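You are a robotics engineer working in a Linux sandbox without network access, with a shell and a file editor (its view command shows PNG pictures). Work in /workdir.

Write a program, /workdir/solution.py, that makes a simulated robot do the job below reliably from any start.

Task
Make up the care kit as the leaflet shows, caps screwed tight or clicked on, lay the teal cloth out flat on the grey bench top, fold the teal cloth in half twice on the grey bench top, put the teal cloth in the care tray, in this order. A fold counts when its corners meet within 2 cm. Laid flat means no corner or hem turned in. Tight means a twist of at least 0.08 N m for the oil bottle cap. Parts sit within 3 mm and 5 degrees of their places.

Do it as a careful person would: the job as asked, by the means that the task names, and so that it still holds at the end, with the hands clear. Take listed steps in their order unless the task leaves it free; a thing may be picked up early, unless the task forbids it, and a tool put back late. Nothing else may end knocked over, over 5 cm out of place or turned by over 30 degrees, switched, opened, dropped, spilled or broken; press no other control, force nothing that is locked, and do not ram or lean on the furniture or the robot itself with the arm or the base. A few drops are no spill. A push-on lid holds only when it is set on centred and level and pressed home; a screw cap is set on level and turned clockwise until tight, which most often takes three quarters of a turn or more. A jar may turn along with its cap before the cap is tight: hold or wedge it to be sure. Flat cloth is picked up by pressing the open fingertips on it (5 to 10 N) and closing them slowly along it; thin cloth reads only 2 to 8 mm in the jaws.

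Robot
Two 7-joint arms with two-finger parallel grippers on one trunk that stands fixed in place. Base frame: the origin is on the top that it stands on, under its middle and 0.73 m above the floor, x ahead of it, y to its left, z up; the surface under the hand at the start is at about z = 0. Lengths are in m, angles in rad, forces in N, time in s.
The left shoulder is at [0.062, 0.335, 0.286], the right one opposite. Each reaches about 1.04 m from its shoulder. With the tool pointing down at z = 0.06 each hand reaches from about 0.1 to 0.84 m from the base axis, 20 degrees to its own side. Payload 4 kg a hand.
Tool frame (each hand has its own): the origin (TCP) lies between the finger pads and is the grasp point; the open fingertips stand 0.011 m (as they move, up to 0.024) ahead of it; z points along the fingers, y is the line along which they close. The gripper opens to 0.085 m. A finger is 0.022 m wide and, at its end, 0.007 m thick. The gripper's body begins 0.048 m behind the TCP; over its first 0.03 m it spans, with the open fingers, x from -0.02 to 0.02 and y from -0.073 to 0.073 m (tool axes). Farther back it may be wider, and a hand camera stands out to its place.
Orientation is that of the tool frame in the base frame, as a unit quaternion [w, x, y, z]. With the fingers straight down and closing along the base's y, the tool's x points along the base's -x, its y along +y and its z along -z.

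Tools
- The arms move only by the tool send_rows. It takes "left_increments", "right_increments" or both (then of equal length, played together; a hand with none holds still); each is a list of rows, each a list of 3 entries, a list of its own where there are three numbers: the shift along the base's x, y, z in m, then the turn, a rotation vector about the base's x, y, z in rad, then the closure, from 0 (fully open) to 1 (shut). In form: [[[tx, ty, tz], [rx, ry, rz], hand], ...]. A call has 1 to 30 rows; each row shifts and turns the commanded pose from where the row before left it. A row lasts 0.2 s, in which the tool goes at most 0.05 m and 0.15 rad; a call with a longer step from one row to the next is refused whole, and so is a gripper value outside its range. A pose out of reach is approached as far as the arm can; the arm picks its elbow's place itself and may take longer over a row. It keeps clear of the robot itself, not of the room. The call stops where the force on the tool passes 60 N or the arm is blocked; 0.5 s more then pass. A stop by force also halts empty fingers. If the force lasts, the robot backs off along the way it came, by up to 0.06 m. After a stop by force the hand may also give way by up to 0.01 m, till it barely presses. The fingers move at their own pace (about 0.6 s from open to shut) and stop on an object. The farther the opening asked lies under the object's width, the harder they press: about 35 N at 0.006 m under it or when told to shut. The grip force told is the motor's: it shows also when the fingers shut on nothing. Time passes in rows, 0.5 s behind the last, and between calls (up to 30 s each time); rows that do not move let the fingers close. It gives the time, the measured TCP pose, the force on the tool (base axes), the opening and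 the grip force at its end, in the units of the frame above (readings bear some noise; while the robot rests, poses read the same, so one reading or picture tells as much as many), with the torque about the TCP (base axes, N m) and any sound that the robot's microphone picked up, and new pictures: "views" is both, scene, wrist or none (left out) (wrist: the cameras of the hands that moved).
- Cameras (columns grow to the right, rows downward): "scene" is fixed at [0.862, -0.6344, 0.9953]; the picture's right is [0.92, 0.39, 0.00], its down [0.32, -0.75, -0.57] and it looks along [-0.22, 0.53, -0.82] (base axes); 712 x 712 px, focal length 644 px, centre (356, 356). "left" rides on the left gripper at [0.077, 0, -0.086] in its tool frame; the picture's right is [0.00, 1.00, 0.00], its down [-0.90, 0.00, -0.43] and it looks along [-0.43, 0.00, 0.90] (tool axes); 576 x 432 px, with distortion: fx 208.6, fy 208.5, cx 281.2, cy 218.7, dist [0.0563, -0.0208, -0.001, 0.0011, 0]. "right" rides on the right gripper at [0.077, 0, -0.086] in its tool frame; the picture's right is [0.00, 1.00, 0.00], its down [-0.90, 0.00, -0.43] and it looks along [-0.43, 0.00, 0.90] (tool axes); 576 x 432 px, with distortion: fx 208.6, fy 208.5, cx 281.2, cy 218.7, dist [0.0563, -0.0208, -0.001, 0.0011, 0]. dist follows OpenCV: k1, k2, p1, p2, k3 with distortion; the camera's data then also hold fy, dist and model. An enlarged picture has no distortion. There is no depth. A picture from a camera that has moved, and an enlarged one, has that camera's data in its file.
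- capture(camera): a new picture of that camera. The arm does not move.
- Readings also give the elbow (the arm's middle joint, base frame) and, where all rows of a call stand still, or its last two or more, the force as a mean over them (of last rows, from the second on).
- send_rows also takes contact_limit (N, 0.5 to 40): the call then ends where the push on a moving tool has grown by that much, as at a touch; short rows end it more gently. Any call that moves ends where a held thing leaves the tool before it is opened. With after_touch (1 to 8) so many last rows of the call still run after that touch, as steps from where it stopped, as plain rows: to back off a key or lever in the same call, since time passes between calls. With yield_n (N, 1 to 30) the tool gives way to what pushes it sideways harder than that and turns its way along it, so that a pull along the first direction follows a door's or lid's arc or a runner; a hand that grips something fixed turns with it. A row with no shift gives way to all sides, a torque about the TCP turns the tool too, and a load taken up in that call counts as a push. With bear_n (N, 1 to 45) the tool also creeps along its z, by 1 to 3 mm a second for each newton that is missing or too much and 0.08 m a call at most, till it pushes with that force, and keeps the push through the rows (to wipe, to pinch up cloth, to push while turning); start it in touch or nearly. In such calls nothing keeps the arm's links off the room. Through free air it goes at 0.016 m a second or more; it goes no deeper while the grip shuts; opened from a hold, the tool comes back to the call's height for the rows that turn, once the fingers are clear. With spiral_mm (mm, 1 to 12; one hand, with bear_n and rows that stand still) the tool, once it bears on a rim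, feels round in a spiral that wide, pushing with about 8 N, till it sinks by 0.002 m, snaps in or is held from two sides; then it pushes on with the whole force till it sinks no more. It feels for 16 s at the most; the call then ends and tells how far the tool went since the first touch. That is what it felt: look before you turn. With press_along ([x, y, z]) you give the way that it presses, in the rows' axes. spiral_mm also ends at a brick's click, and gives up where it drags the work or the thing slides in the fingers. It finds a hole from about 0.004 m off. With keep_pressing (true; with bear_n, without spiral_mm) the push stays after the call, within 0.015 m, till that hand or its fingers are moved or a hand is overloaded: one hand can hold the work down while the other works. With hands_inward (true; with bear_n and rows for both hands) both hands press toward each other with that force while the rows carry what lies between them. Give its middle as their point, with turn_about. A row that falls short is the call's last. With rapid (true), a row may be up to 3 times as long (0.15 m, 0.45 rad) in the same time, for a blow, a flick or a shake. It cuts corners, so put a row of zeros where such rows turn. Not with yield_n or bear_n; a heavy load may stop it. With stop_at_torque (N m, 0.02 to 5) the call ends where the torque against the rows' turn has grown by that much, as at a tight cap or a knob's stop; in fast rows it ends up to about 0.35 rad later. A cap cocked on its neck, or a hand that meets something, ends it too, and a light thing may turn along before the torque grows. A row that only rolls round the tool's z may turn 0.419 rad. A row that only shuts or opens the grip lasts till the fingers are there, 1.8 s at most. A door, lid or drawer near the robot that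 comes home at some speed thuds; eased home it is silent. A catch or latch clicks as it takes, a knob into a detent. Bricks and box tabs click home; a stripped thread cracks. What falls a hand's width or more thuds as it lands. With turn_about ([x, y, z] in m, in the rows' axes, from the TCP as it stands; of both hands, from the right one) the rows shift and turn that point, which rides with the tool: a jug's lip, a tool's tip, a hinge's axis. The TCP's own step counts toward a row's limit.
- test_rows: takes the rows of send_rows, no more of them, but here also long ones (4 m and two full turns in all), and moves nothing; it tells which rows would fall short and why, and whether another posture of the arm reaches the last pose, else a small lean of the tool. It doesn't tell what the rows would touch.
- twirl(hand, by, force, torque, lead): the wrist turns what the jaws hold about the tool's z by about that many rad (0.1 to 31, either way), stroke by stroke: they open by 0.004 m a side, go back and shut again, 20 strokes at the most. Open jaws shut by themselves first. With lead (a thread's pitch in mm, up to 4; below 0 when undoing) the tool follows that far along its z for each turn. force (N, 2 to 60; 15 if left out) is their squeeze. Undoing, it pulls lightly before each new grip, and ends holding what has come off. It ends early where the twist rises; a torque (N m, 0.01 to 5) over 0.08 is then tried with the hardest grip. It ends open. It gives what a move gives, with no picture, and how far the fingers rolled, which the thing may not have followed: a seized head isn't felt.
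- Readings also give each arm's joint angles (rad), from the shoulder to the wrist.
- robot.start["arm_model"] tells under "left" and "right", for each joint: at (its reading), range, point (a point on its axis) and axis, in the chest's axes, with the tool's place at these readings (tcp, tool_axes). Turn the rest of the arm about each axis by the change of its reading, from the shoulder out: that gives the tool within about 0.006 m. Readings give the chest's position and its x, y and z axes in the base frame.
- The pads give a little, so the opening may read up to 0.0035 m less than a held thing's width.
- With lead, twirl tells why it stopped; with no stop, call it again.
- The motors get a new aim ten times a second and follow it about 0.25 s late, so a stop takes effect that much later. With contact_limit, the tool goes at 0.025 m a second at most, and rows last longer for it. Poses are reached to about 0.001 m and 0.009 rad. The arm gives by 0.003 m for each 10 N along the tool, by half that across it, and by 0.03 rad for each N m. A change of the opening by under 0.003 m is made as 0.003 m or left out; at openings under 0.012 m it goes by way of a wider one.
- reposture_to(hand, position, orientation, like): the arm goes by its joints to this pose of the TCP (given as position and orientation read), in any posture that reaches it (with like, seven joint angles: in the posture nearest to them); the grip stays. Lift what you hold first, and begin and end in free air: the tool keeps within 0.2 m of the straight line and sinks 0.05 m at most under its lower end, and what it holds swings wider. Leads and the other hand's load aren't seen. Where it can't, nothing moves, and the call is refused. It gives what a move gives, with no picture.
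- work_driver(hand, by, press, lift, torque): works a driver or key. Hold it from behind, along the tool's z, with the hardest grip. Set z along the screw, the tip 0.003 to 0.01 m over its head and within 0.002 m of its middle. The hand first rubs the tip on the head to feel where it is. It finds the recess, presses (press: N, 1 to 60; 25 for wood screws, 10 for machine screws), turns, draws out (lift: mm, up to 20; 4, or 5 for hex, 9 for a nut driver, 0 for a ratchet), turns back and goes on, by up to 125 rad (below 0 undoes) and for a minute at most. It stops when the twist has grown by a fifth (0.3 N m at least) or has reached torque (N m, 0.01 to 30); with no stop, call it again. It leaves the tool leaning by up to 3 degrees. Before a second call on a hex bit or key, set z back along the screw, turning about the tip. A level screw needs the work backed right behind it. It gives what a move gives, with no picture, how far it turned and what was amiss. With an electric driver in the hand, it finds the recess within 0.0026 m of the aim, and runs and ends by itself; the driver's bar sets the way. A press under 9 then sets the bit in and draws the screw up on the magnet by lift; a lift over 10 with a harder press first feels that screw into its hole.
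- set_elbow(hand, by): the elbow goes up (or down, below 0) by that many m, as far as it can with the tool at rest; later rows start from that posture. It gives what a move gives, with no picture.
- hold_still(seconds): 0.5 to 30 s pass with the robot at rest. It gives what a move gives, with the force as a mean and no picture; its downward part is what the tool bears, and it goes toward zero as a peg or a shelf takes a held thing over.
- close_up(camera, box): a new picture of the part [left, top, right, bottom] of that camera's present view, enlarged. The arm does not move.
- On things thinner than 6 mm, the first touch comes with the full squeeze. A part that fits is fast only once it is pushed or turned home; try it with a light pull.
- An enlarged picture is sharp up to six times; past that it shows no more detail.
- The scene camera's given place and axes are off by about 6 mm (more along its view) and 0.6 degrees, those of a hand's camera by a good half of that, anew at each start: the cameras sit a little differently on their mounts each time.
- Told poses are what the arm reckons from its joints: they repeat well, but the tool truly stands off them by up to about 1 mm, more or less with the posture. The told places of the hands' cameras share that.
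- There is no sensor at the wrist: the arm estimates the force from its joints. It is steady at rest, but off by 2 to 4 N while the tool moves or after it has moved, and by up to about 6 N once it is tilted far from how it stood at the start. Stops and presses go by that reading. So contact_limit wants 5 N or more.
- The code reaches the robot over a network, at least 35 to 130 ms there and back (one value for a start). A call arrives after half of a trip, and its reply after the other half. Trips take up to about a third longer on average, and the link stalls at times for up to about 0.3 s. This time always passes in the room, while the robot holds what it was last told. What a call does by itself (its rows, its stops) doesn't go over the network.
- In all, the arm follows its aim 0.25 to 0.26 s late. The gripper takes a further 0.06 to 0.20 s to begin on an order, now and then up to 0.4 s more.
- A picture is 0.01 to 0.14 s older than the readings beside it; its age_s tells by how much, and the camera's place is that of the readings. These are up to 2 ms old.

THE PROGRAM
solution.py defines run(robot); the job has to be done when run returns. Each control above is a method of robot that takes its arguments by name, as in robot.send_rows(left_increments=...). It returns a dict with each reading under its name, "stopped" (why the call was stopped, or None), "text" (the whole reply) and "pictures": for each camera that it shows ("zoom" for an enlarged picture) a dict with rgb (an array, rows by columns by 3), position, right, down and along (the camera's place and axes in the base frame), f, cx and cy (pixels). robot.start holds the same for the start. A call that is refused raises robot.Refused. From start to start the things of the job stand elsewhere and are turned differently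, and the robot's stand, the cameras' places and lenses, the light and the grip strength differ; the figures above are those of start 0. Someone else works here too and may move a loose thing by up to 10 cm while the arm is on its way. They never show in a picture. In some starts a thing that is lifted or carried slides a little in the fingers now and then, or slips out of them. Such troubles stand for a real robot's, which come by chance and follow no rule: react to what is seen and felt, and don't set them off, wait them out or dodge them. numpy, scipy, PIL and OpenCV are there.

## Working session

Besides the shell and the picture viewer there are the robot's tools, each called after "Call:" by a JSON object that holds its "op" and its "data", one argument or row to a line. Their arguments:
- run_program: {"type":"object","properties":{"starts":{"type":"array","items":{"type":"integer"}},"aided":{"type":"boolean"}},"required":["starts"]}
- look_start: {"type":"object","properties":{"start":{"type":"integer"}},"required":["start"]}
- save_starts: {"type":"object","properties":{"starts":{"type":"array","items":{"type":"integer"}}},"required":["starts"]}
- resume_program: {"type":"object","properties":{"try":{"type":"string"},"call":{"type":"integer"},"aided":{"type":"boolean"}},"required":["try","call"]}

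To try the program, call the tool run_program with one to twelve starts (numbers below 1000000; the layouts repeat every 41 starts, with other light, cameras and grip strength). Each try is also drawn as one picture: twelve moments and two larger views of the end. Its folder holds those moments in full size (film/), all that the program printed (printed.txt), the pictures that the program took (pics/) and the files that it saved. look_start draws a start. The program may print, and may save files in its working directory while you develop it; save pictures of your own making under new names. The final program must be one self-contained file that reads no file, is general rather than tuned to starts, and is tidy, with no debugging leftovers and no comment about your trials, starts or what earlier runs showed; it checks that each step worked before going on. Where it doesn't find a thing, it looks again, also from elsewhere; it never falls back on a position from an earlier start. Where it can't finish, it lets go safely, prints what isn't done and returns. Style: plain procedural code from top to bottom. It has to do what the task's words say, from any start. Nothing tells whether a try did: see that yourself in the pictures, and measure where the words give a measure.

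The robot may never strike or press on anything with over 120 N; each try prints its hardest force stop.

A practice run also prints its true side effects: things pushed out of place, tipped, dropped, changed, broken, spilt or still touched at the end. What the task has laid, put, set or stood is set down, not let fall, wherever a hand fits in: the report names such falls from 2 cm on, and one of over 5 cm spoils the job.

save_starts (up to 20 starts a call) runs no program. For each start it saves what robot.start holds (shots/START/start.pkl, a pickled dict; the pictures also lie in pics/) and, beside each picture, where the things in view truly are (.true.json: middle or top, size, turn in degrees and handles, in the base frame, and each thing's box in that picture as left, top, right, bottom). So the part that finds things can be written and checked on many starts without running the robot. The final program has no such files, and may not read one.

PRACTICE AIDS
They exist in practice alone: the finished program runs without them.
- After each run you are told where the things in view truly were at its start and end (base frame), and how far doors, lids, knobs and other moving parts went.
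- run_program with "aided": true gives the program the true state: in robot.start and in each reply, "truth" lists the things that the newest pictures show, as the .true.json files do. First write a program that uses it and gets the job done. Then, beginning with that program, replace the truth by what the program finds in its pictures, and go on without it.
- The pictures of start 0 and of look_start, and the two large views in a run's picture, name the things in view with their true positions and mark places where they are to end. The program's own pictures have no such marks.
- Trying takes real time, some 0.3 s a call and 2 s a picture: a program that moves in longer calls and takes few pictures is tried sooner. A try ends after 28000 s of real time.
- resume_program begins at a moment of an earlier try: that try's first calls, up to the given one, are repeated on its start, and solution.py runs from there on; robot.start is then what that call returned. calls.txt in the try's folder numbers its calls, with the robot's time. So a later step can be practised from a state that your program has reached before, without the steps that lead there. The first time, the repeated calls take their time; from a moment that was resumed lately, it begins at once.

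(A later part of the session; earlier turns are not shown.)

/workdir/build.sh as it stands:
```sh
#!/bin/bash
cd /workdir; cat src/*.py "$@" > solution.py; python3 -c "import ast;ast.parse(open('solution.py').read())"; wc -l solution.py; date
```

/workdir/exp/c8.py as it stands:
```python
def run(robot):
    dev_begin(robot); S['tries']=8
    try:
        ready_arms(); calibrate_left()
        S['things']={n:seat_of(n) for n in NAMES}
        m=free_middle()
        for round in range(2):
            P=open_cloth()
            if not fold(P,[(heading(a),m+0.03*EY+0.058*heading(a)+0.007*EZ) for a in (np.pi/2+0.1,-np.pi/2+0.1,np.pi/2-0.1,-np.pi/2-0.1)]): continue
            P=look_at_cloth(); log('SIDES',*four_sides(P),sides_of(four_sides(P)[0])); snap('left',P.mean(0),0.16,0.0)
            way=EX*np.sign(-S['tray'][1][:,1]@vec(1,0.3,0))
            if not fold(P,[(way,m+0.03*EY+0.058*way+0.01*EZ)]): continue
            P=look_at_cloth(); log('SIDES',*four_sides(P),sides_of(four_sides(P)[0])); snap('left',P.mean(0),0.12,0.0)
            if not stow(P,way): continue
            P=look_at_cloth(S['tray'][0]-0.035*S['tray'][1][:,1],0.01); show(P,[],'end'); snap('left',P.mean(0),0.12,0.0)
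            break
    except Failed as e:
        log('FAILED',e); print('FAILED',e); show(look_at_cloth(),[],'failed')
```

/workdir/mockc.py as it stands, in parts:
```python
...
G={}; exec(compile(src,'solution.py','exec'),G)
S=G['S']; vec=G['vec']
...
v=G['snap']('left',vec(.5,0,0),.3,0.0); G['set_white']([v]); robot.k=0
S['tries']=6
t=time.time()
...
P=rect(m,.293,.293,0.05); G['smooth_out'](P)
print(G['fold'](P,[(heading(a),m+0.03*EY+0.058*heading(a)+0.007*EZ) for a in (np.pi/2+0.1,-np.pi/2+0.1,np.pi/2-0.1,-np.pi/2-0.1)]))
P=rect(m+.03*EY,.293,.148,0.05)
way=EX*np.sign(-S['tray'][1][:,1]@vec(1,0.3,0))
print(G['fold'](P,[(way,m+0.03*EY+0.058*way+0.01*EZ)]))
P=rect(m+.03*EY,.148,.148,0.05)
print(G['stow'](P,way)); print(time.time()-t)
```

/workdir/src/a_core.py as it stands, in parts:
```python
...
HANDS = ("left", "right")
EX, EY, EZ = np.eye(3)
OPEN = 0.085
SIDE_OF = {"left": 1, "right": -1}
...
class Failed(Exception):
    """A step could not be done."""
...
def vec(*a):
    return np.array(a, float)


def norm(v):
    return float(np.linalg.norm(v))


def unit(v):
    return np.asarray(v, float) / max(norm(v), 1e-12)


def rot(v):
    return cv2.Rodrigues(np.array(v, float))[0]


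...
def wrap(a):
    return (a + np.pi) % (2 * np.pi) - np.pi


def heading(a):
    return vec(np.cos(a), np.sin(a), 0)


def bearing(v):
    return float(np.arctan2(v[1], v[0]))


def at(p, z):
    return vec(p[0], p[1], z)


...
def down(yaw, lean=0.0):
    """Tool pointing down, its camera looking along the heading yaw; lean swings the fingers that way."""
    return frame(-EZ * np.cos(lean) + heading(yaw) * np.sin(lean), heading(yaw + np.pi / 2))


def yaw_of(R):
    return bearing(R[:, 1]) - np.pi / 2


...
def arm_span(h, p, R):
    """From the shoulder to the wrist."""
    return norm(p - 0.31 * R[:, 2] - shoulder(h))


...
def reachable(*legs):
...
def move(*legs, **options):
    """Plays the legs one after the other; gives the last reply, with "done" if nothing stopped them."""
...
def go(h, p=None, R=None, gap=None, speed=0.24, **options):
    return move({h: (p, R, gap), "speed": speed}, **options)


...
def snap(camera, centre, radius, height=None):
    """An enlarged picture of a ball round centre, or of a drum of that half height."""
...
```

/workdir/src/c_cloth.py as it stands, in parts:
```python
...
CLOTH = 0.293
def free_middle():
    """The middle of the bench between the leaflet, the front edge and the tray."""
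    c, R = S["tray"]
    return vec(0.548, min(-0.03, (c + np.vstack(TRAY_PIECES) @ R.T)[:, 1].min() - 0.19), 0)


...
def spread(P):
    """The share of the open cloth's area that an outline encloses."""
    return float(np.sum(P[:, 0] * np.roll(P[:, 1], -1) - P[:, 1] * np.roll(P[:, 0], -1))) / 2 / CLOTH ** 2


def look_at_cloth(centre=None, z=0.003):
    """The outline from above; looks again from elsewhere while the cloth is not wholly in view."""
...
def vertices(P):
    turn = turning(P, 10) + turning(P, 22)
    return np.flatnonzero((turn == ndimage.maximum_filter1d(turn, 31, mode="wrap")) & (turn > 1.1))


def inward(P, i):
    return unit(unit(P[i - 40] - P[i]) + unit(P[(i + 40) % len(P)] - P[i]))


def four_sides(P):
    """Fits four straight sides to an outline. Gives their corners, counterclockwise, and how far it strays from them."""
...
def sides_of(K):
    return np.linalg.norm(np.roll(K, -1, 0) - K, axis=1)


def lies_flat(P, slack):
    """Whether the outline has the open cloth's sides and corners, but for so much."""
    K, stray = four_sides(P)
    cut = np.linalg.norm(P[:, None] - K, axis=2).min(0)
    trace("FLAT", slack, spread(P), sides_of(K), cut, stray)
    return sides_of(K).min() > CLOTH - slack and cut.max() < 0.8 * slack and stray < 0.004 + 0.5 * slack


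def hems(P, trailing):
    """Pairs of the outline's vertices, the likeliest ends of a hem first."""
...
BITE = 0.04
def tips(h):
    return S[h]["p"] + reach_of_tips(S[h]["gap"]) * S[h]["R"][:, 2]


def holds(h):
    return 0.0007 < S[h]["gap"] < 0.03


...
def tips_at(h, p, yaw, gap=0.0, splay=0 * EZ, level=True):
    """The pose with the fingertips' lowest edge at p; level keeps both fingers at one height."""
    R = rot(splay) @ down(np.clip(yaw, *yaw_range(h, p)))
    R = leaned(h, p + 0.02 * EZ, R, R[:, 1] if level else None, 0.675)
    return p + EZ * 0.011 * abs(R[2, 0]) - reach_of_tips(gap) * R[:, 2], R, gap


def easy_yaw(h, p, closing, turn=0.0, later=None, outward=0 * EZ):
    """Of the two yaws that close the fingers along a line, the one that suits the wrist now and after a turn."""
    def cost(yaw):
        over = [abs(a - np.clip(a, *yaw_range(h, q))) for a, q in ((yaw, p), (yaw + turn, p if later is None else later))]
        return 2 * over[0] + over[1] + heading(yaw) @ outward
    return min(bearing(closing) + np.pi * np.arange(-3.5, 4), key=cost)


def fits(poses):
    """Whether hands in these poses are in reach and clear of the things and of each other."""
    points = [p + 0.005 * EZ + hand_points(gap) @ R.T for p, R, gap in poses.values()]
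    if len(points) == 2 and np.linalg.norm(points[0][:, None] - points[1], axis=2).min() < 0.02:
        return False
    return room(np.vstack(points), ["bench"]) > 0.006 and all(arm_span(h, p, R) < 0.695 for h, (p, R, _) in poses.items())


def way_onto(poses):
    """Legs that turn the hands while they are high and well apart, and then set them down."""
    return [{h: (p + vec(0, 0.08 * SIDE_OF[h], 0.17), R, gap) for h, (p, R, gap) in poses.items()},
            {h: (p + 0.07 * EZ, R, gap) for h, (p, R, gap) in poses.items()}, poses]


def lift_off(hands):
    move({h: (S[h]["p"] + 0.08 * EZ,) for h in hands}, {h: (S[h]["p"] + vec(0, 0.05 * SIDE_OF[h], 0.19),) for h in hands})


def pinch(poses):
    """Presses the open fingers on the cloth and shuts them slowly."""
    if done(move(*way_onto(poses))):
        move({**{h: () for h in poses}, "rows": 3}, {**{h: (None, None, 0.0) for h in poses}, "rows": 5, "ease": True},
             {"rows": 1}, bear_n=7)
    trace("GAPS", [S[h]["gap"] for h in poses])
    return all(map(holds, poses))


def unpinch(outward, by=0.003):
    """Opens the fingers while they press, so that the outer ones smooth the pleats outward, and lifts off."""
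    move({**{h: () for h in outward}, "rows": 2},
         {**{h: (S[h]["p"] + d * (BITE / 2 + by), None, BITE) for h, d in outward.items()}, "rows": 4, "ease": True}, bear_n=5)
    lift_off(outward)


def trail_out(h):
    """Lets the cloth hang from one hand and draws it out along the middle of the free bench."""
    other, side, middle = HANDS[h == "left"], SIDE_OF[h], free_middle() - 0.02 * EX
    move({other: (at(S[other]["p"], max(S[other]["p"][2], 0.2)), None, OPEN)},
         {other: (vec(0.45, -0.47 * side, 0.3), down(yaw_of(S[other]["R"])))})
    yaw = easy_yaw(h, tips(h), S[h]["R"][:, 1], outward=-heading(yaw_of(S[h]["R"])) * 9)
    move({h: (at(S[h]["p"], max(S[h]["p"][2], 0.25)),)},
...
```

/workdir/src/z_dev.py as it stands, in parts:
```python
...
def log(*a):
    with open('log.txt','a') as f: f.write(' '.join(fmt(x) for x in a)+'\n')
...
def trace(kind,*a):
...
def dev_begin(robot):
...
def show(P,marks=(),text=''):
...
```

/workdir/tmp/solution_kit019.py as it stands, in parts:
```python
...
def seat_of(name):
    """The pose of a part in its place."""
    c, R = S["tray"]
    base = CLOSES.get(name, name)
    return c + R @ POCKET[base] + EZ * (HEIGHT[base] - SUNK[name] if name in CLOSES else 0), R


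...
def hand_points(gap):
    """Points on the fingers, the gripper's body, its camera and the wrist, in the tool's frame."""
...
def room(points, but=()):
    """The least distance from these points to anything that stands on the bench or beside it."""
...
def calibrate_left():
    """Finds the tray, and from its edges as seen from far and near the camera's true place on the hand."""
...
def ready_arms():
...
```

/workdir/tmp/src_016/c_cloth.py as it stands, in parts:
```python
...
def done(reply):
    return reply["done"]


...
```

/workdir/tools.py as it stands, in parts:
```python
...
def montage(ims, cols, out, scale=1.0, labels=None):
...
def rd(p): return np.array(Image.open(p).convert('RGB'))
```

View /workdir/tmp/m.png

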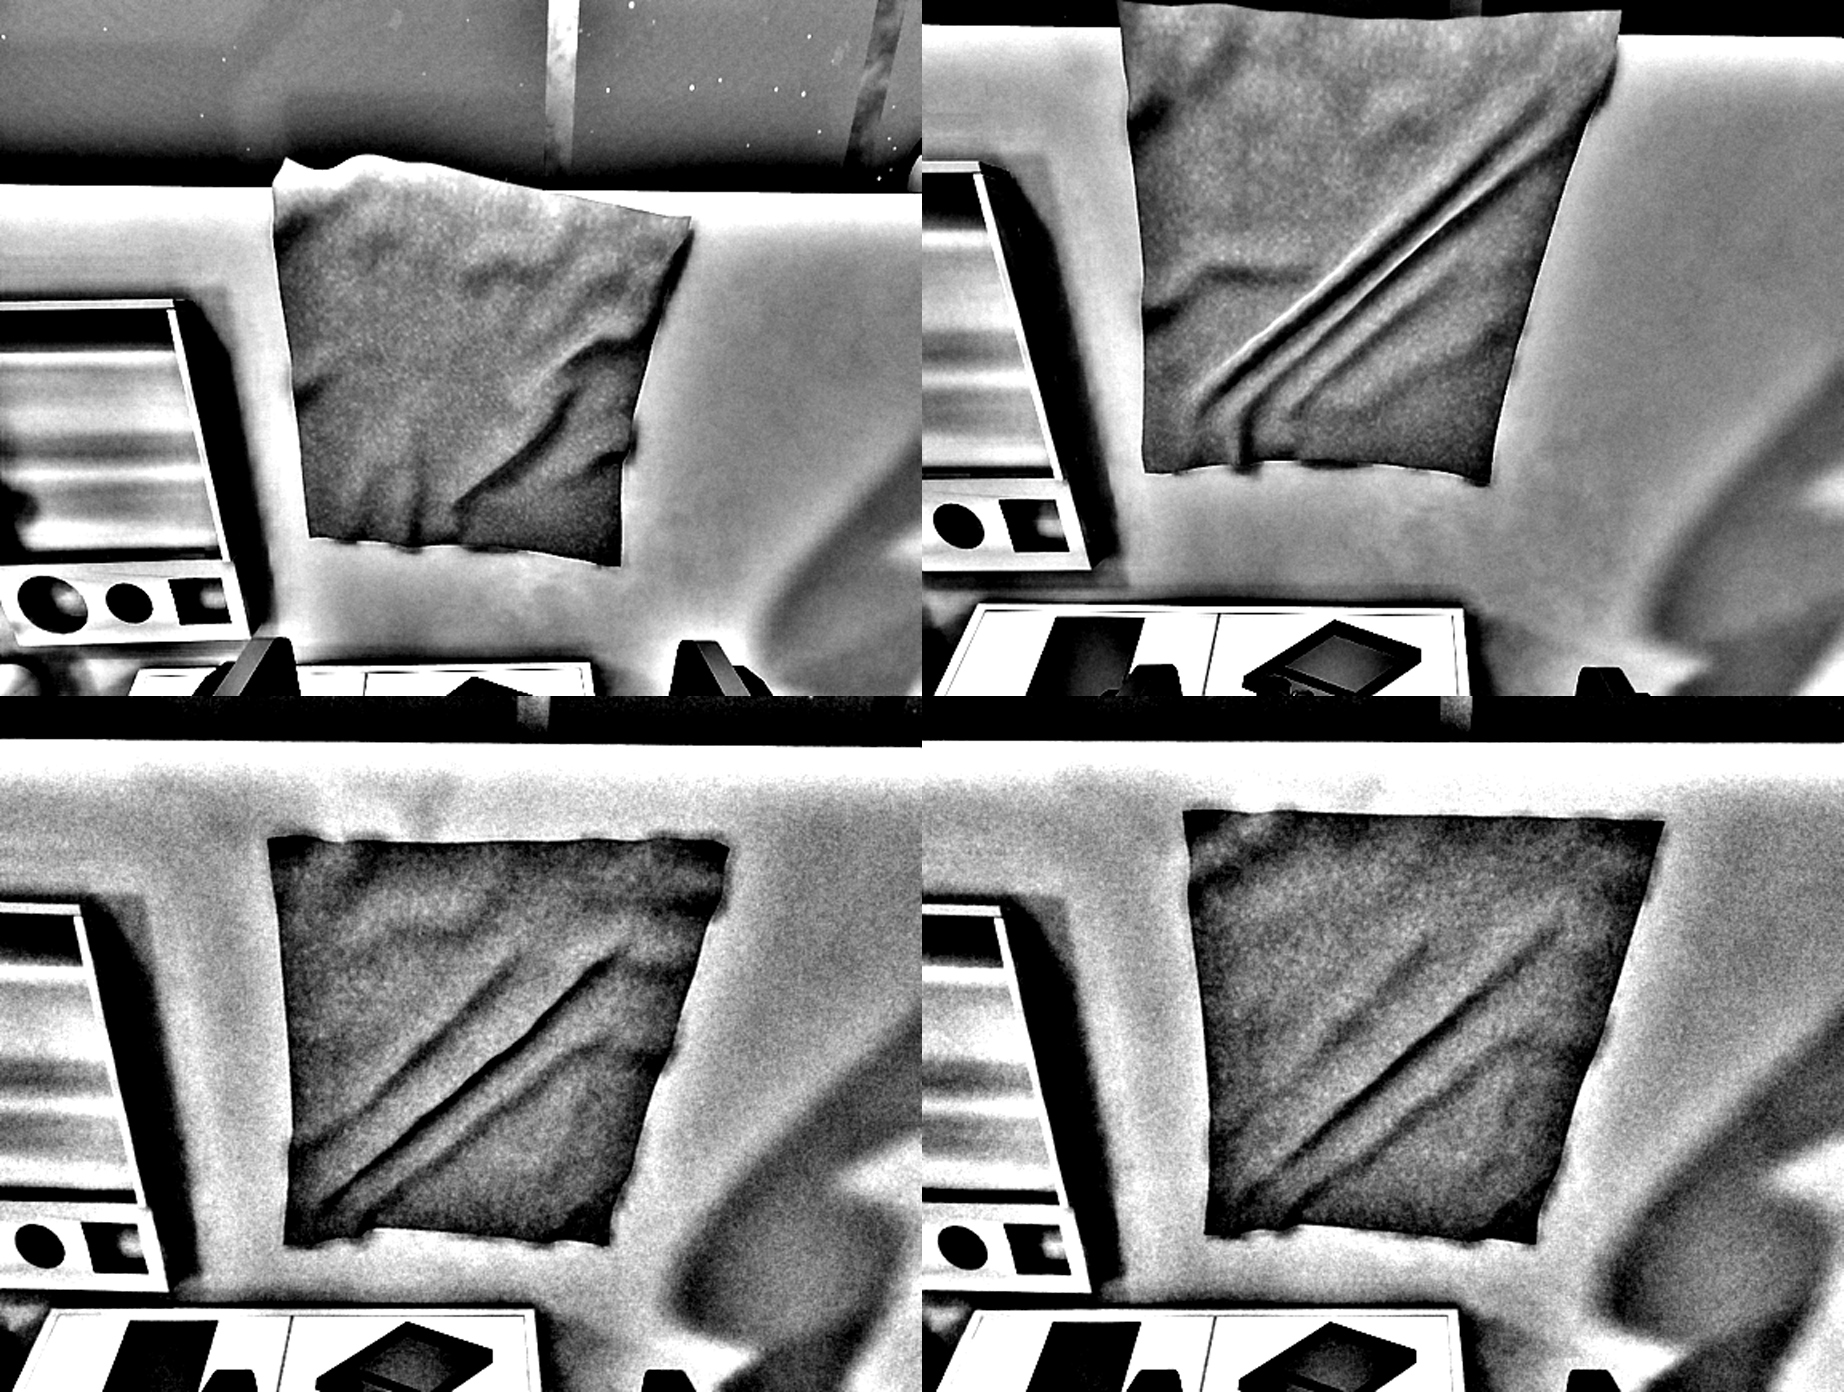

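```bash
cd /workdir && cp -r src tmp/src_021
python3 - <<'E'
s=open('src/c_cloth.py').read()
a=s.index("def fits(poses):")
s=s[:a]+'''def fits(poses):
    """Whether hands in these poses are over the bench, in reach and clear of the things and of each other."""
    points = [p + 0.005 * EZ + hand_points(gap) @ R.T for p, R, gap in poses.values()]
    if len(points) == 2 and np.linalg.norm(points[0][:, None] - points[1], axis=2).min() < 0.02:
        return False
    if max(hand[:12, 0].max() for hand in points) > 0.74:
        return False
    return room(np.vstack(points), ["bench"]) > 0.006 and all(arm_span(h, p, R) < 0.695 for h, (p, R, _) in poses.items())


def way_onto(poses):
    """Legs that turn the hands while they are high and well apart, and then set them down."""
    return [{h: (p + vec(0, 0.08 * SIDE_OF[h], 0.17), R, gap) for h, (p, R, gap) in poses.items()},
            {h: (p + 0.07 * EZ, R, gap) for h, (p, R, gap) in poses.items()}, poses]


def lift_off(hands):
    move({h: (S[h]["p"] + 0.08 * EZ,) for h in hands}, {h: (S[h]["p"] + vec(0, 0.05 * SIDE_OF[h], 0.19),) for h in hands})


def pinch(poses, force=7, least=0.001):
    """Presses the open fingers on the cloth and shuts them slowly; tells whether each hand holds at least so much."""
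    if not done(move(*way_onto(poses))):
        return False
    rows = round(max(gap for _, _, gap in poses.values()) / 0.008)
    move({**{h: () for h in poses}, "rows": 3}, {**{h: (None, None, 0.0) for h in poses}, "rows": rows, "ease": True},
         {"rows": 1}, bear_n=force)
    trace("GAPS", [S[h]["gap"] for h in poses], [gap for _, _, gap in poses.values()], force)
    return all(holds(h) and S[h]["gap"] > least for h in poses)


def unpinch(shifts, bite):
    """Opens the fingers while they press and shift, so that they smooth the pleats out, and lifts off."""
    move({**{h: () for h in shifts}, "rows": 2},
         {**{h: (S[h]["p"] + shift, None, bite) for h, shift in shifts.items()}, "rows": round(bite / 0.01), "ease": True}, bear_n=5)
    lift_off(shifts)


def trail_out(h):
    """Lets the cloth hang from one hand and draws it out along the middle of the free bench."""
    other, middle = HANDS[h == "left"], free_middle() - 0.02 * EX
    first, last = (0.17, -0.26) if h == "right" else (-0.2, 0.12)
    move({other: (at(S[other]["p"], max(S[other]["p"][2], 0.2)), None, OPEN)},
         {other: (vec(0.45, 0.5 * SIDE_OF[other], 0.3), down(yaw_of(S[other]["R"])))})
    yaw = easy_yaw(h, tips(h), S[h]["R"][:, 1], outward=-heading(yaw_of(S[h]["R"])) * 9)
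    move({h: (at(S[h]["p"], max(S[h]["p"][2], 0.25)),), "speed": 0.18},
         {h: tips_at(h, middle + vec(0, first, 0.38), yaw, level=False), "speed": 0.18},
         {h: tips_at(h, middle + vec(0, last, 0.015), yaw, level=False), "speed": 0.18})
    move({h: (None, None, BITE), "rows": 3})
    lift_off([h])


def put_down():
    """Ends a lift that went wrong with the cloth on the bench and both hands empty."""
    held = [h for h in HANDS if holds(h)]
    if len(held) == 1 and tips(held[0])[2] > 0.05:
        return trail_out(held[0])
    if held:
        move({h: (at(S[h]["p"], min(0.04, S[h]["p"][2])),) for h in held}, contact_limit=10)
    move({"left": (None, None, BITE), "right": (None, None, BITE), "rows": 3})
    lift_off([h for h in HANDS if S[h]["p"][2] < 0.15] or HANDS)


def abreast(stroke, middle, share=1.0, speed=0.18, slack=0.0):
    """A leg that brings the two pinches either side of middle, with a share of the stroke's turn made."""
    leg, turn = {"speed": speed}, share * stroke["turn"]
    for h, side in SIDE_OF.items():
        out = side * heading(stroke["line"] + turn)
        leg[h] = tips_at(h, middle + out * (stroke["span"] - slack) / 2, stroke["yaws"][h] + turn, 0.0,
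                         np.cross(EZ, out) * stroke["splay"], share == 0 or middle[2] < 0.03 and stroke["level"])
    return leg


def plan_stroke(holds_on, goals, bite, level=False, z=0.003, heel=0.0):
    """Plans to pinch the cloth with both hands and lay it down elsewhere, the pinched edge leading.

    holds_on: choices of two points, the lines to close the fingers along, and the side that is to lead.
    goals: choices of the way to lay it and where the pinches are to end.
    """
    strokes = []
    for (ends, closings, outer), order, (way, end) in itertools.product(holds_on, (1, -1), goals):
        ends, closings = ends[::order], closings[::order]
        line, span = np.pi / 2 + wrap(bearing(ends[0] - ends[1]) - np.pi / 2), norm(ends[0] - ends[1])
        outer = heading(line + np.pi / 2) * np.sign(outer @ heading(line + np.pi / 2))
        turn = wrap(bearing(way) - bearing(outer))
        if max(abs(line - np.pi / 2), abs(line + turn - np.pi / 2)) > 2.05:
            continue
        stroke = dict(line=line, turn=turn, span=span, way=way, end=end, start=(ends[0] + ends[1]) / 2, level=level, bite=bite,
                      splay=0.09 * (span < 0.17), yaws={}, poses={}, closings=dict(zip(HANDS, closings)))
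        for h, p, closing in zip(HANDS, ends, closings):
            out = SIDE_OF[h] * heading(line)
            yaw = easy_yaw(h, p, closing, turn, end + rot(EZ * turn) @ out * span / 2, out * (0.1 if span > 0.17 else 9))
            stroke["yaws"][h] = yaw
            stroke["poses"][h] = tips_at(h, p + z * EZ, yaw, bite, np.cross(EZ, out) * stroke["splay"] + np.cross(EZ, outer) * heel)
        lean = max(np.arccos(-R[2, 2]) for _, R, _ in stroke["poses"].values())
        if lean < 0.45 and fits(stroke["poses"]):
            strokes.append((abs(turn) + 4 * lean + 0.5 * abs(line + turn - np.pi / 2), stroke))
    for cost, stroke in sorted(strokes, key=lambda s: s[0]):
        if reachable(*way_onto(stroke["poses"]), abreast(stroke, at(stroke["start"], 0.15), 0), abreast(stroke, stroke["end"] + 0.05 * EZ)):
            trace("STROKE", cost, np.degrees([stroke["line"], stroke["turn"], *stroke["yaws"].values()]).round(), stroke["span"], stroke["way"])
            return stroke
    trace("NOSTROKE", len(strokes))
    return None


def pull_taut(stroke, limit):
    """Draws the hands slowly apart, up to a span or till the cloth is taut, and leaves it just so."""
    for _ in range(6):
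        span = norm(tips("left") - tips("right"))
        if span > limit - 0.004 or not all(map(holds, HANDS)):
            break
        before = S["right"]["force"][1] - S["left"]["force"][1]
        rows = int((limit - span) / 0.004) + 1
        move({**{h: (S[h]["p"] + side * EY * (limit - span) / 2,) for h, side in SIDE_OF.items()}, "rows": rows}, contact_limit=3.5)
        if S["right"]["force"][1] - S["left"]["force"][1] > max(before + 2, 3):
            span = norm(tips("left") - tips("right")) - 0.008
            break
    trace("SPAN", stroke["span"], limit, span, S["left"]["force"], S["right"]["force"])
    stroke["span"] = span


def lift_and_lay(stroke, length, limit=0.0, run_up=0.056, over=0.0, slack=0.0):
    """Lifts and lays what is pinched, with so much cloth hanging under the fingers; tells whether both still hold."""
    start, way, end = stroke["start"], stroke["way"], stroke["end"]
    top = max(over, end[2]) + length + 0.026
    midway = at(end - way * (length + run_up) * 0.55, top)
    legs = [abreast(stroke, at(start, z), 0, 0.15) for z in (0.02, min(top, 0.15))]
    legs += [abreast(stroke, at(start + t * (midway - start), top), t) for t in (0.33, 0.67, 1)]
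    if not done(move(*legs)):
        return False
    if limit > stroke["span"]:
        pull_taut(stroke, limit)
    first = end - way * (length + run_up) + EZ * (length + 0.026)
    if not all(map(holds, HANDS)) or not done(move(abreast(stroke, first, speed=0.12), {"rows": 4})):
        return False
    snap("scene", at(first, length / 2), length / 2 + 0.1)
    path = ((length - 0.03 + run_up / 2, length - 0.029, 0.24, 0), (0.045 + run_up / 7, 0.042, 0.18, 0), (0.013, 0.012, 0.14, 0), (0, 0, 0.05, slack))
    legs = [abreast(stroke, end - back * way + z * EZ, 1, speed, give) for back, z, speed, give in path]
    return done(move(*legs)) and all(map(holds, HANDS))


def ease_off(way, bite):
    """Opens the fingers from a fold, tips its ridge forward and lifts off."""
    move({**{h: (None, None, 0.6 * bite) for h in HANDS}, "rows": 3},
         {**{h: (S[h]["p"] + (0.8 * bite - 0.008) * way + 0.004 * EZ,) for h in HANDS}, "speed": 0.05})
    lift_off(HANDS)


# ---------------------------------------------------------------- opening, folding and stowing the cloth

def smooth_out(P):
    """Presses on opposite corners and draws them apart, as long as a diagonal is short."""
    for _ in range(3):
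        K = four_sides(P)[0]
        pairs = [sorted(K[[k, k + 2]], key=lambda p: -p[1]) for k in (0, 1)]
        outs = [unit(a - b) for a, b in pairs]
        out = min(outs, key=lambda d: np.ptp(P @ d))
        short = CLOTH * 2 ** 0.5 - np.ptp(P @ out)
        if short < 0.009 or not lies_flat(P, 0.034):
            break
        ends = {h: P[np.argmax(P @ out * side)] for h, side in SIDE_OF.items()}
        poses = {h: tips_at(h, p - 0.02 * SIDE_OF[h] * out + 0.003 * EZ, easy_yaw(h, p, out)) for h, p in ends.items()}
        trace("SMOOTH", short)
        if not fits(poses) or not reachable(*way_onto(poses)) or not done(move(*way_onto(poses))):
            break
        move({"left": (), "right": (), "rows": 2},
             {**{h: (S[h]["p"] + side * out * (min(short, 0.03) / 2 + 0.003),) for h, side in SIDE_OF.items()}, "speed": 0.025}, bear_n=5)
        lift_off(HANDS)
        P = look_at_cloth()
        show(P, [], "smoothed")
    return P


def by_one_hand(P, attempt):
    """Draws the cloth out by one of the points that stick out farthest."""
    points = sorted(vertices(P), key=lambda k: -norm(P[k] - P.mean(0)) + 0.3 * P[k, 1] + 0.03 * np.sin(attempt * k))
    for k, h in itertools.product([*points, *range(0, len(P), 50)], HANDS[::-1]):
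        p = P[k] + 0.034 * inward(P, k)
        poses = {h: tips_at(h, p + 0.003 * EZ, easy_yaw(h, p, inward(P, k)), 0.052)}
        if fits(poses):
            show(P, [p], "one")
            if h == "right":
                go("left", vec(0.45, 0.47, 0.3))
            return trail_out(h) if pinch(poses) else put_down()
    raise Failed("there is no way to take the cloth")


def on_hem(P, i, j, bite):
    """Where to pinch a hem at its end i, closing along it, so that the outer finger just stands on the cloth."""
    u = unit(P[j] - P[i])
    w = np.cross(EZ, u) * np.sign(np.cross(EZ, u) @ (P.mean(0) - P[i]))
    contour = (1000 * P[:, :2]).astype(np.float32)
    line = [P[i] + 0.015 * w + t * u for t in np.arange(-0.005, 0.03, 0.001)]
    first = next((p for p in line if cv2.pointPolygonTest(contour, tuple(1000 * p[:2]), False) > 0), line[-1])
    return first + (bite / 2 + 0.011) * u, -u


def open_cloth():
    """Lifts and lays the cloth by its likeliest hem till it lies flat; gives its outline then."""
    middle, trailing, areas, misses = free_middle(), None, [0.0, 0.0], 0
    for attempt in range(S.get("tries", 24)):
        P = look_at_cloth()
        if lies_flat(P, 0.034):
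            show(P, [], "near")
            P = smooth_out(P)
            if lies_flat(P, 0.018):
                return P
        area, choices = spread(P), []
        kind = S["sid"] % 3
        for score, i, j in hems(P, trailing)[:4] if area > 0.33 else ():
            if score > 0.12:
                bite = (0.04, 0.052, 0.056)[kind] + 0.012 * min(misses, 2)
                if kind == 2:
                    grips = [(P[k] + (bite / 2 + 0.016) * inward(P, k), -inward(P, k)) for k in (i, j)]
                    taut = CLOTH - 0.029 - 1.41 * bite
                else:
                    grips = [on_hem(P, i, j, bite), on_hem(P, j, i, bite)]
                    taut = CLOTH - 0.019 - 2 * bite
                choices.append((grips, bite, [np.cross(P[j] - P[i], EZ)], taut if area > 0.7 else 0.3, 0))
        few = np.arange(0, len(P), 4)
        far = np.linalg.norm(P[few, None] - P[few], axis=2)
        i, j = few[list(np.unravel_index(np.argmax(far), far.shape))]
        if far.max() > 0.2:
            grips = [(P[k] + 0.034 * inward(P, k), -inward(P, k)) for k in (i, j)]
            choices.append((grips, 0.052, [side * np.cross(P[j] - P[i], EZ) for side in (1, -1)], 0.31, 0.04))
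        stuck, stroke = area < 0.6 and area < max(areas[-2:]) + 0.02 and min(areas[-2:]) > 0, None
        for grips, bite, outers, limit, aside in [] if stuck else choices[misses // 2:]:
            goals = [(way, middle + (0.133 - aside) * way - aside * EY + 0.004 * EZ) for way in (EX, -EX)]
            stroke = plan_stroke([(*zip(*grips), outer) for outer in outers], goals, bite, True)
            if stroke:
                break
        if not stroke:
            by_one_hand(P, attempt)
            trailing, areas, misses = None, [0.0, 0.0], 0
            continue
        show(P, [p for p, _ in grips], ("hem%d" % kind) if len(outers) == 1 else "ends")
        if not pinch(stroke["poses"]):
            unpinch({h: 0 * EZ for h in HANDS}, bite)
            misses += 1
            continue
        stroke["span"] = min(stroke["span"] - 0.6 * bite, limit)
        if lift_and_lay(stroke, 0.262, limit, slack=0.01):
            unpinch({h: rot(EZ * stroke["turn"]) @ d * (bite / 2 + 0.007) for h, d in stroke["closings"].items()}, bite)
            trailing, misses = -stroke["way"], 0
            areas.append(area)
        else:
            put_down()
    raise Failed("the cloth would not lie flat")


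def fold(P, goals, grips, least):
    """Pinches an oblong at both ends of the line that halves its longer sides, and lays it down doubled."""
    for bite, force in grips:
        K = four_sides(P)[0]
        holds_on = []
        for k in (0, 1):
            if sides_of(K)[k] > 0.8 * CLOTH:
                a, b = (K[k] + K[k + 1]) / 2, (K[k + 2] + K[k - 1]) / 2
                along = np.cross(EZ, unit(a - b))
                holds_on += [([a - 0.018 * unit(a - b), b + 0.018 * unit(a - b)], [along, along], side * along) for side in (1, -1)]
        stroke = plan_stroke(holds_on, goals, bite, z=0.005)
        if not stroke:
            return False
        show(P, [p for p, _, _ in stroke["poses"].values()], "fold %.3f" % bite)
        if not pinch(stroke["poses"], force, least):
            unpinch({h: 0 * EZ for h in HANDS}, bite)
            P = look_at_cloth()
        elif lift_and_lay(stroke, (CLOTH - bite) / 2 + 0.002):
            ease_off(stroke["way"], bite)
            return True
        else:
            put_down()
            return False
    return False


def stow(P, outer, kind):
    """Pinches the folded cloth along its last fold and lays it into the tray's compartment."""
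    K = four_sides(P)[0]
    k = np.argmax((K + np.roll(K, 1, 0)) @ outer)
    along = unit(K[k] - K[k - 1])
    outer = np.cross(along, EZ)
    bite, depth, heel = ((0.064, 0.044, 0.0), (0.06, 0.02, 0.11))[kind]
    ends = [K[k] - 0.018 * along - depth * outer, K[k - 1] + 0.018 * along - depth * outer]
    c, R = S["tray"]
    length = CLOTH / 2 - depth - bite / 2 + 0.002
    stroke = plan_stroke([(ends, [outer, outer], outer)], [(-R[:, 1], c + R @ vec(0, 0.04 - length, 0.017))], bite, z=0.009 - heel * 0.04, heel=heel)
    if not stroke:
        return False
    show(P, ends, "stow %d" % kind)
    pinch(stroke["poses"], 10)
    snap("scene", at(stroke["start"], 0.02), 0.1)
    if not lift_and_lay(stroke, length + 0.005, run_up=0.024, over=0.04 + 0.085 * (R[1, 1] < -0.4)):
        put_down()
        return False
    unpinch({h: stroke["way"] * (bite / 2) for h in HANDS}, bite - 0.01 * kind)
    return True
'''
open('src/c_cloth.py','w').write(s)
open('exp/c8.py','w').write('''def run(robot):
    dev_begin(robot); S['tries']=8
    try:
        ready_arms(); calibrate_left()
        S['things']={n:seat_of(n) for n in NAMES}
        m=free_middle()
        for round in range(1):
            P=open_cloth()
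            if not fold(P,[(heading(a),m+0.03*EY+0.058*heading(a)+0.007*EZ) for a in (np.pi/2+0.1,-np.pi/2+0.1,np.pi/2-0.1,-np.pi/2-0.1)],[(0.04,7),(0.052,7)],0.001): continue
            P=look_at_cloth(); log('SIDES',*four_sides(P),sides_of(four_sides(P)[0])); snap('left',P.mean(0),0.19,0.0)
            way=EX*np.sign(-S['tray'][1][:,1]@vec(1,0.3,0))
            if not fold(P,[(way,m+0.03*EY+0.04*way+0.01*EZ)],[((0.056,10),(0.07,8))[S['sid']%2],(0.084,10),(0.07,16)],0.0033): continue
            P=look_at_cloth(); log('SIDES',*four_sides(P),sides_of(four_sides(P)[0])); snap('left',P.mean(0),0.12,0.0)
            if not stow(P,way,S['sid']//2%2): continue
            P=look_at_cloth(S['tray'][0]-0.035*S['tray'][1][:,1],0.01); show(P,[],'end'); snap('left',P.mean(0),0.12,0.0)
            return
        show(look_at_cloth(),[],'failed')
    except Failed as e:
        log('FAILED',e); print('FAILED',e); show(look_at_cloth(),[],'failed')
''')
m=open('mockc.py').read()
m=m.replace("-np.pi/2-0.1)]))","-np.pi/2-0.1)],[(.04,7)],.001))").replace("0.01*EZ)]))","0.01*EZ)],[(.084,7)],.001))").replace("G['stow'](P,way)","G['stow'](P,way,0),G['stow'](P,way,1)").replace("S['tries']=6","S['tries']=6; S['sid']=int(sys.argv[2])")
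open('mockc.py','w').write(m)
E
./build.sh exp/c8.py; for y in "1.6 0" "0.05 1" "-1.5 2"; do python3 mockc.py $y; grep -v '^  ' tmp/mock/log.txt | cut -c1-200 | grep -v "^FLAT\|^GAPS\|^SPAN" | tail -12; done; python3 - <<'E'
import glob,sys
sys.path.insert(0,'/workdir')
from tools import *
montage([rd(f) for f in sorted(glob.glob('/workdir/tmp/mock/d*plan*'))],6,'/workdir/tmp/m.png',0.5)
E
```

```text
1723 solution.py
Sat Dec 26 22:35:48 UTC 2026
the cloth would not lie flat
True
True
True True
2.2730343341827393
STROKE 0.1598 [99.0, -9.0, -195.0, 193.0] 0.1883 [-1.0, -0.0, -0.0]
STROKE 0.6626 [84.0, 6.0, -186.0, 174.0] 0.2347 [1.0, 0.0, 0.0]
STROKE 1.565 [180.0, -90.0, -90.0, 270.0] 0.2115 [-1.0, -0.0, -0.0]
STROKE 1.5662 [180.0, -90.0, -90.0, 270.0] 0.211 [-1.0, -0.0, -0.0]
SMOOTH 0.0321
STROKE 0.5972 [76.0, 14.0, -387.0, 355.0] 0.1642 [1.0, 0.0, 0.0]
STROKE 1.1647 [183.0, 3.0, -357.0, 183.0] 0.257 [0.0998, -0.995, 0.0]
STROKE 0.41 [93.0, -3.0, -87.0, 93.0] 0.112 [1.0, 0.0, 0.0]
STROKE 0.3954 [93.0, -1.0, -87.0, 93.0] 0.112 [0.9996, 0.0292, -0.0]
STROKE 0.6039 [93.0, -1.0, -87.0, 93.0] 0.112 [0.9996, 0.0292, -0.0]
the cloth would not lie flat
True
True
True True
2.2342336177825928
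NOSTROKE 0
STROKE 0.993 [81.0, 9.0, -189.0, 171.0] 0.2137 [1.0, 0.0, 0.0]
STROKE 1.5639 [180.0, -90.0, -90.0, 270.0] 0.2004 [-1.0, -0.0, -0.0]
STROKE 1.5666 [180.0, -90.0, -90.0, 270.0] 0.1991 [-1.0, -0.0, -0.0]
SMOOTH 0.0319
STROKE 0.5942 [77.0, 13.0, -388.0, 360.0] 0.1653 [1.0, 0.0, 0.0]
STROKE 1.1647 [183.0, 3.0, -357.0, 183.0] 0.257 [0.0998, -0.995, 0.0]
STROKE 0.41 [93.0, -3.0, -87.0, 93.0] 0.112 [-1.0, -0.0, -0.0]
STROKE 2.7412 [93.0, 90.0, -87.0, 93.0] 0.112 [0.05, -0.9988, -0.0]
STROKE 2.9497 [93.0, 90.0, -87.0, 93.0] 0.112 [0.05, -0.9988, -0.0]
the cloth would not lie flat
True
True
True True
2.1541411876678467
STROKE 0.1598 [99.0, -9.0, -195.0, 193.0] 0.1883 [-1.0, -0.0, -0.0]
STROKE 0.7298 [80.0, 10.0, -220.0, 63.0] 0.241 [1.0, 0.0, 0.0]
STROKE 1.559 [179.0, -89.0, -226.0, 227.0] 0.2107 [-1.0, -0.0, -0.0]
STROKE 1.561 [179.0, -89.0, -225.0, 226.0] 0.2111 [-1.0, -0.0, -0.0]
SMOOTH 0.0321
STROKE 0.5972 [76.0, 14.0, -387.0, 355.0] 0.1642 [1.0, 0.0, 0.0]
STROKE 1.1647 [183.0, 3.0, -357.0, 183.0] 0.257 [0.0998, -0.995, 0.0]
STROKE 0.41 [93.0, -3.0, -87.0, 93.0] 0.112 [-1.0, -0.0, -0.0]
STROKE 0.4162 [93.0, 1.0, -87.0, 93.0] 0.112 [-0.9975, -0.0707, -0.0]
STROKE 0.6247 [93.0, 1.0, -87.0, 93.0] 0.112 [-0.9975, -0.0707, -0.0]
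```

```bash
cd /workdir && python3 - <<'E'
s=open('src/c_cloth.py').read()
s=s.replace("splay=0.09 * (span < 0.17)","splay=0.09 * (span < 0.17 and not level)")
s=s.replace("out * (0.1 if span > 0.17 else 9))","out * (9 if stroke[\"splay\"] else 0.1))")
s=s.replace("+ 0.012 * min(misses, 2)","+ 0.008 * min(misses, 1)")
s=s.replace('stroke["span"] = min(stroke["span"] - 0.6 * bite, limit)','stroke["span"] = max(0.155, min(stroke["span"] - 0.6 * bite, limit))')
open('src/c_cloth.py','w').write(s)
E
./build.sh exp/c8.py; python3 mockc.py 1.6 0
```

```text
1723 solution.py
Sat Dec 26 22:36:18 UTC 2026
the cloth would not lie flat
True
True
True True
2.180501937866211
```

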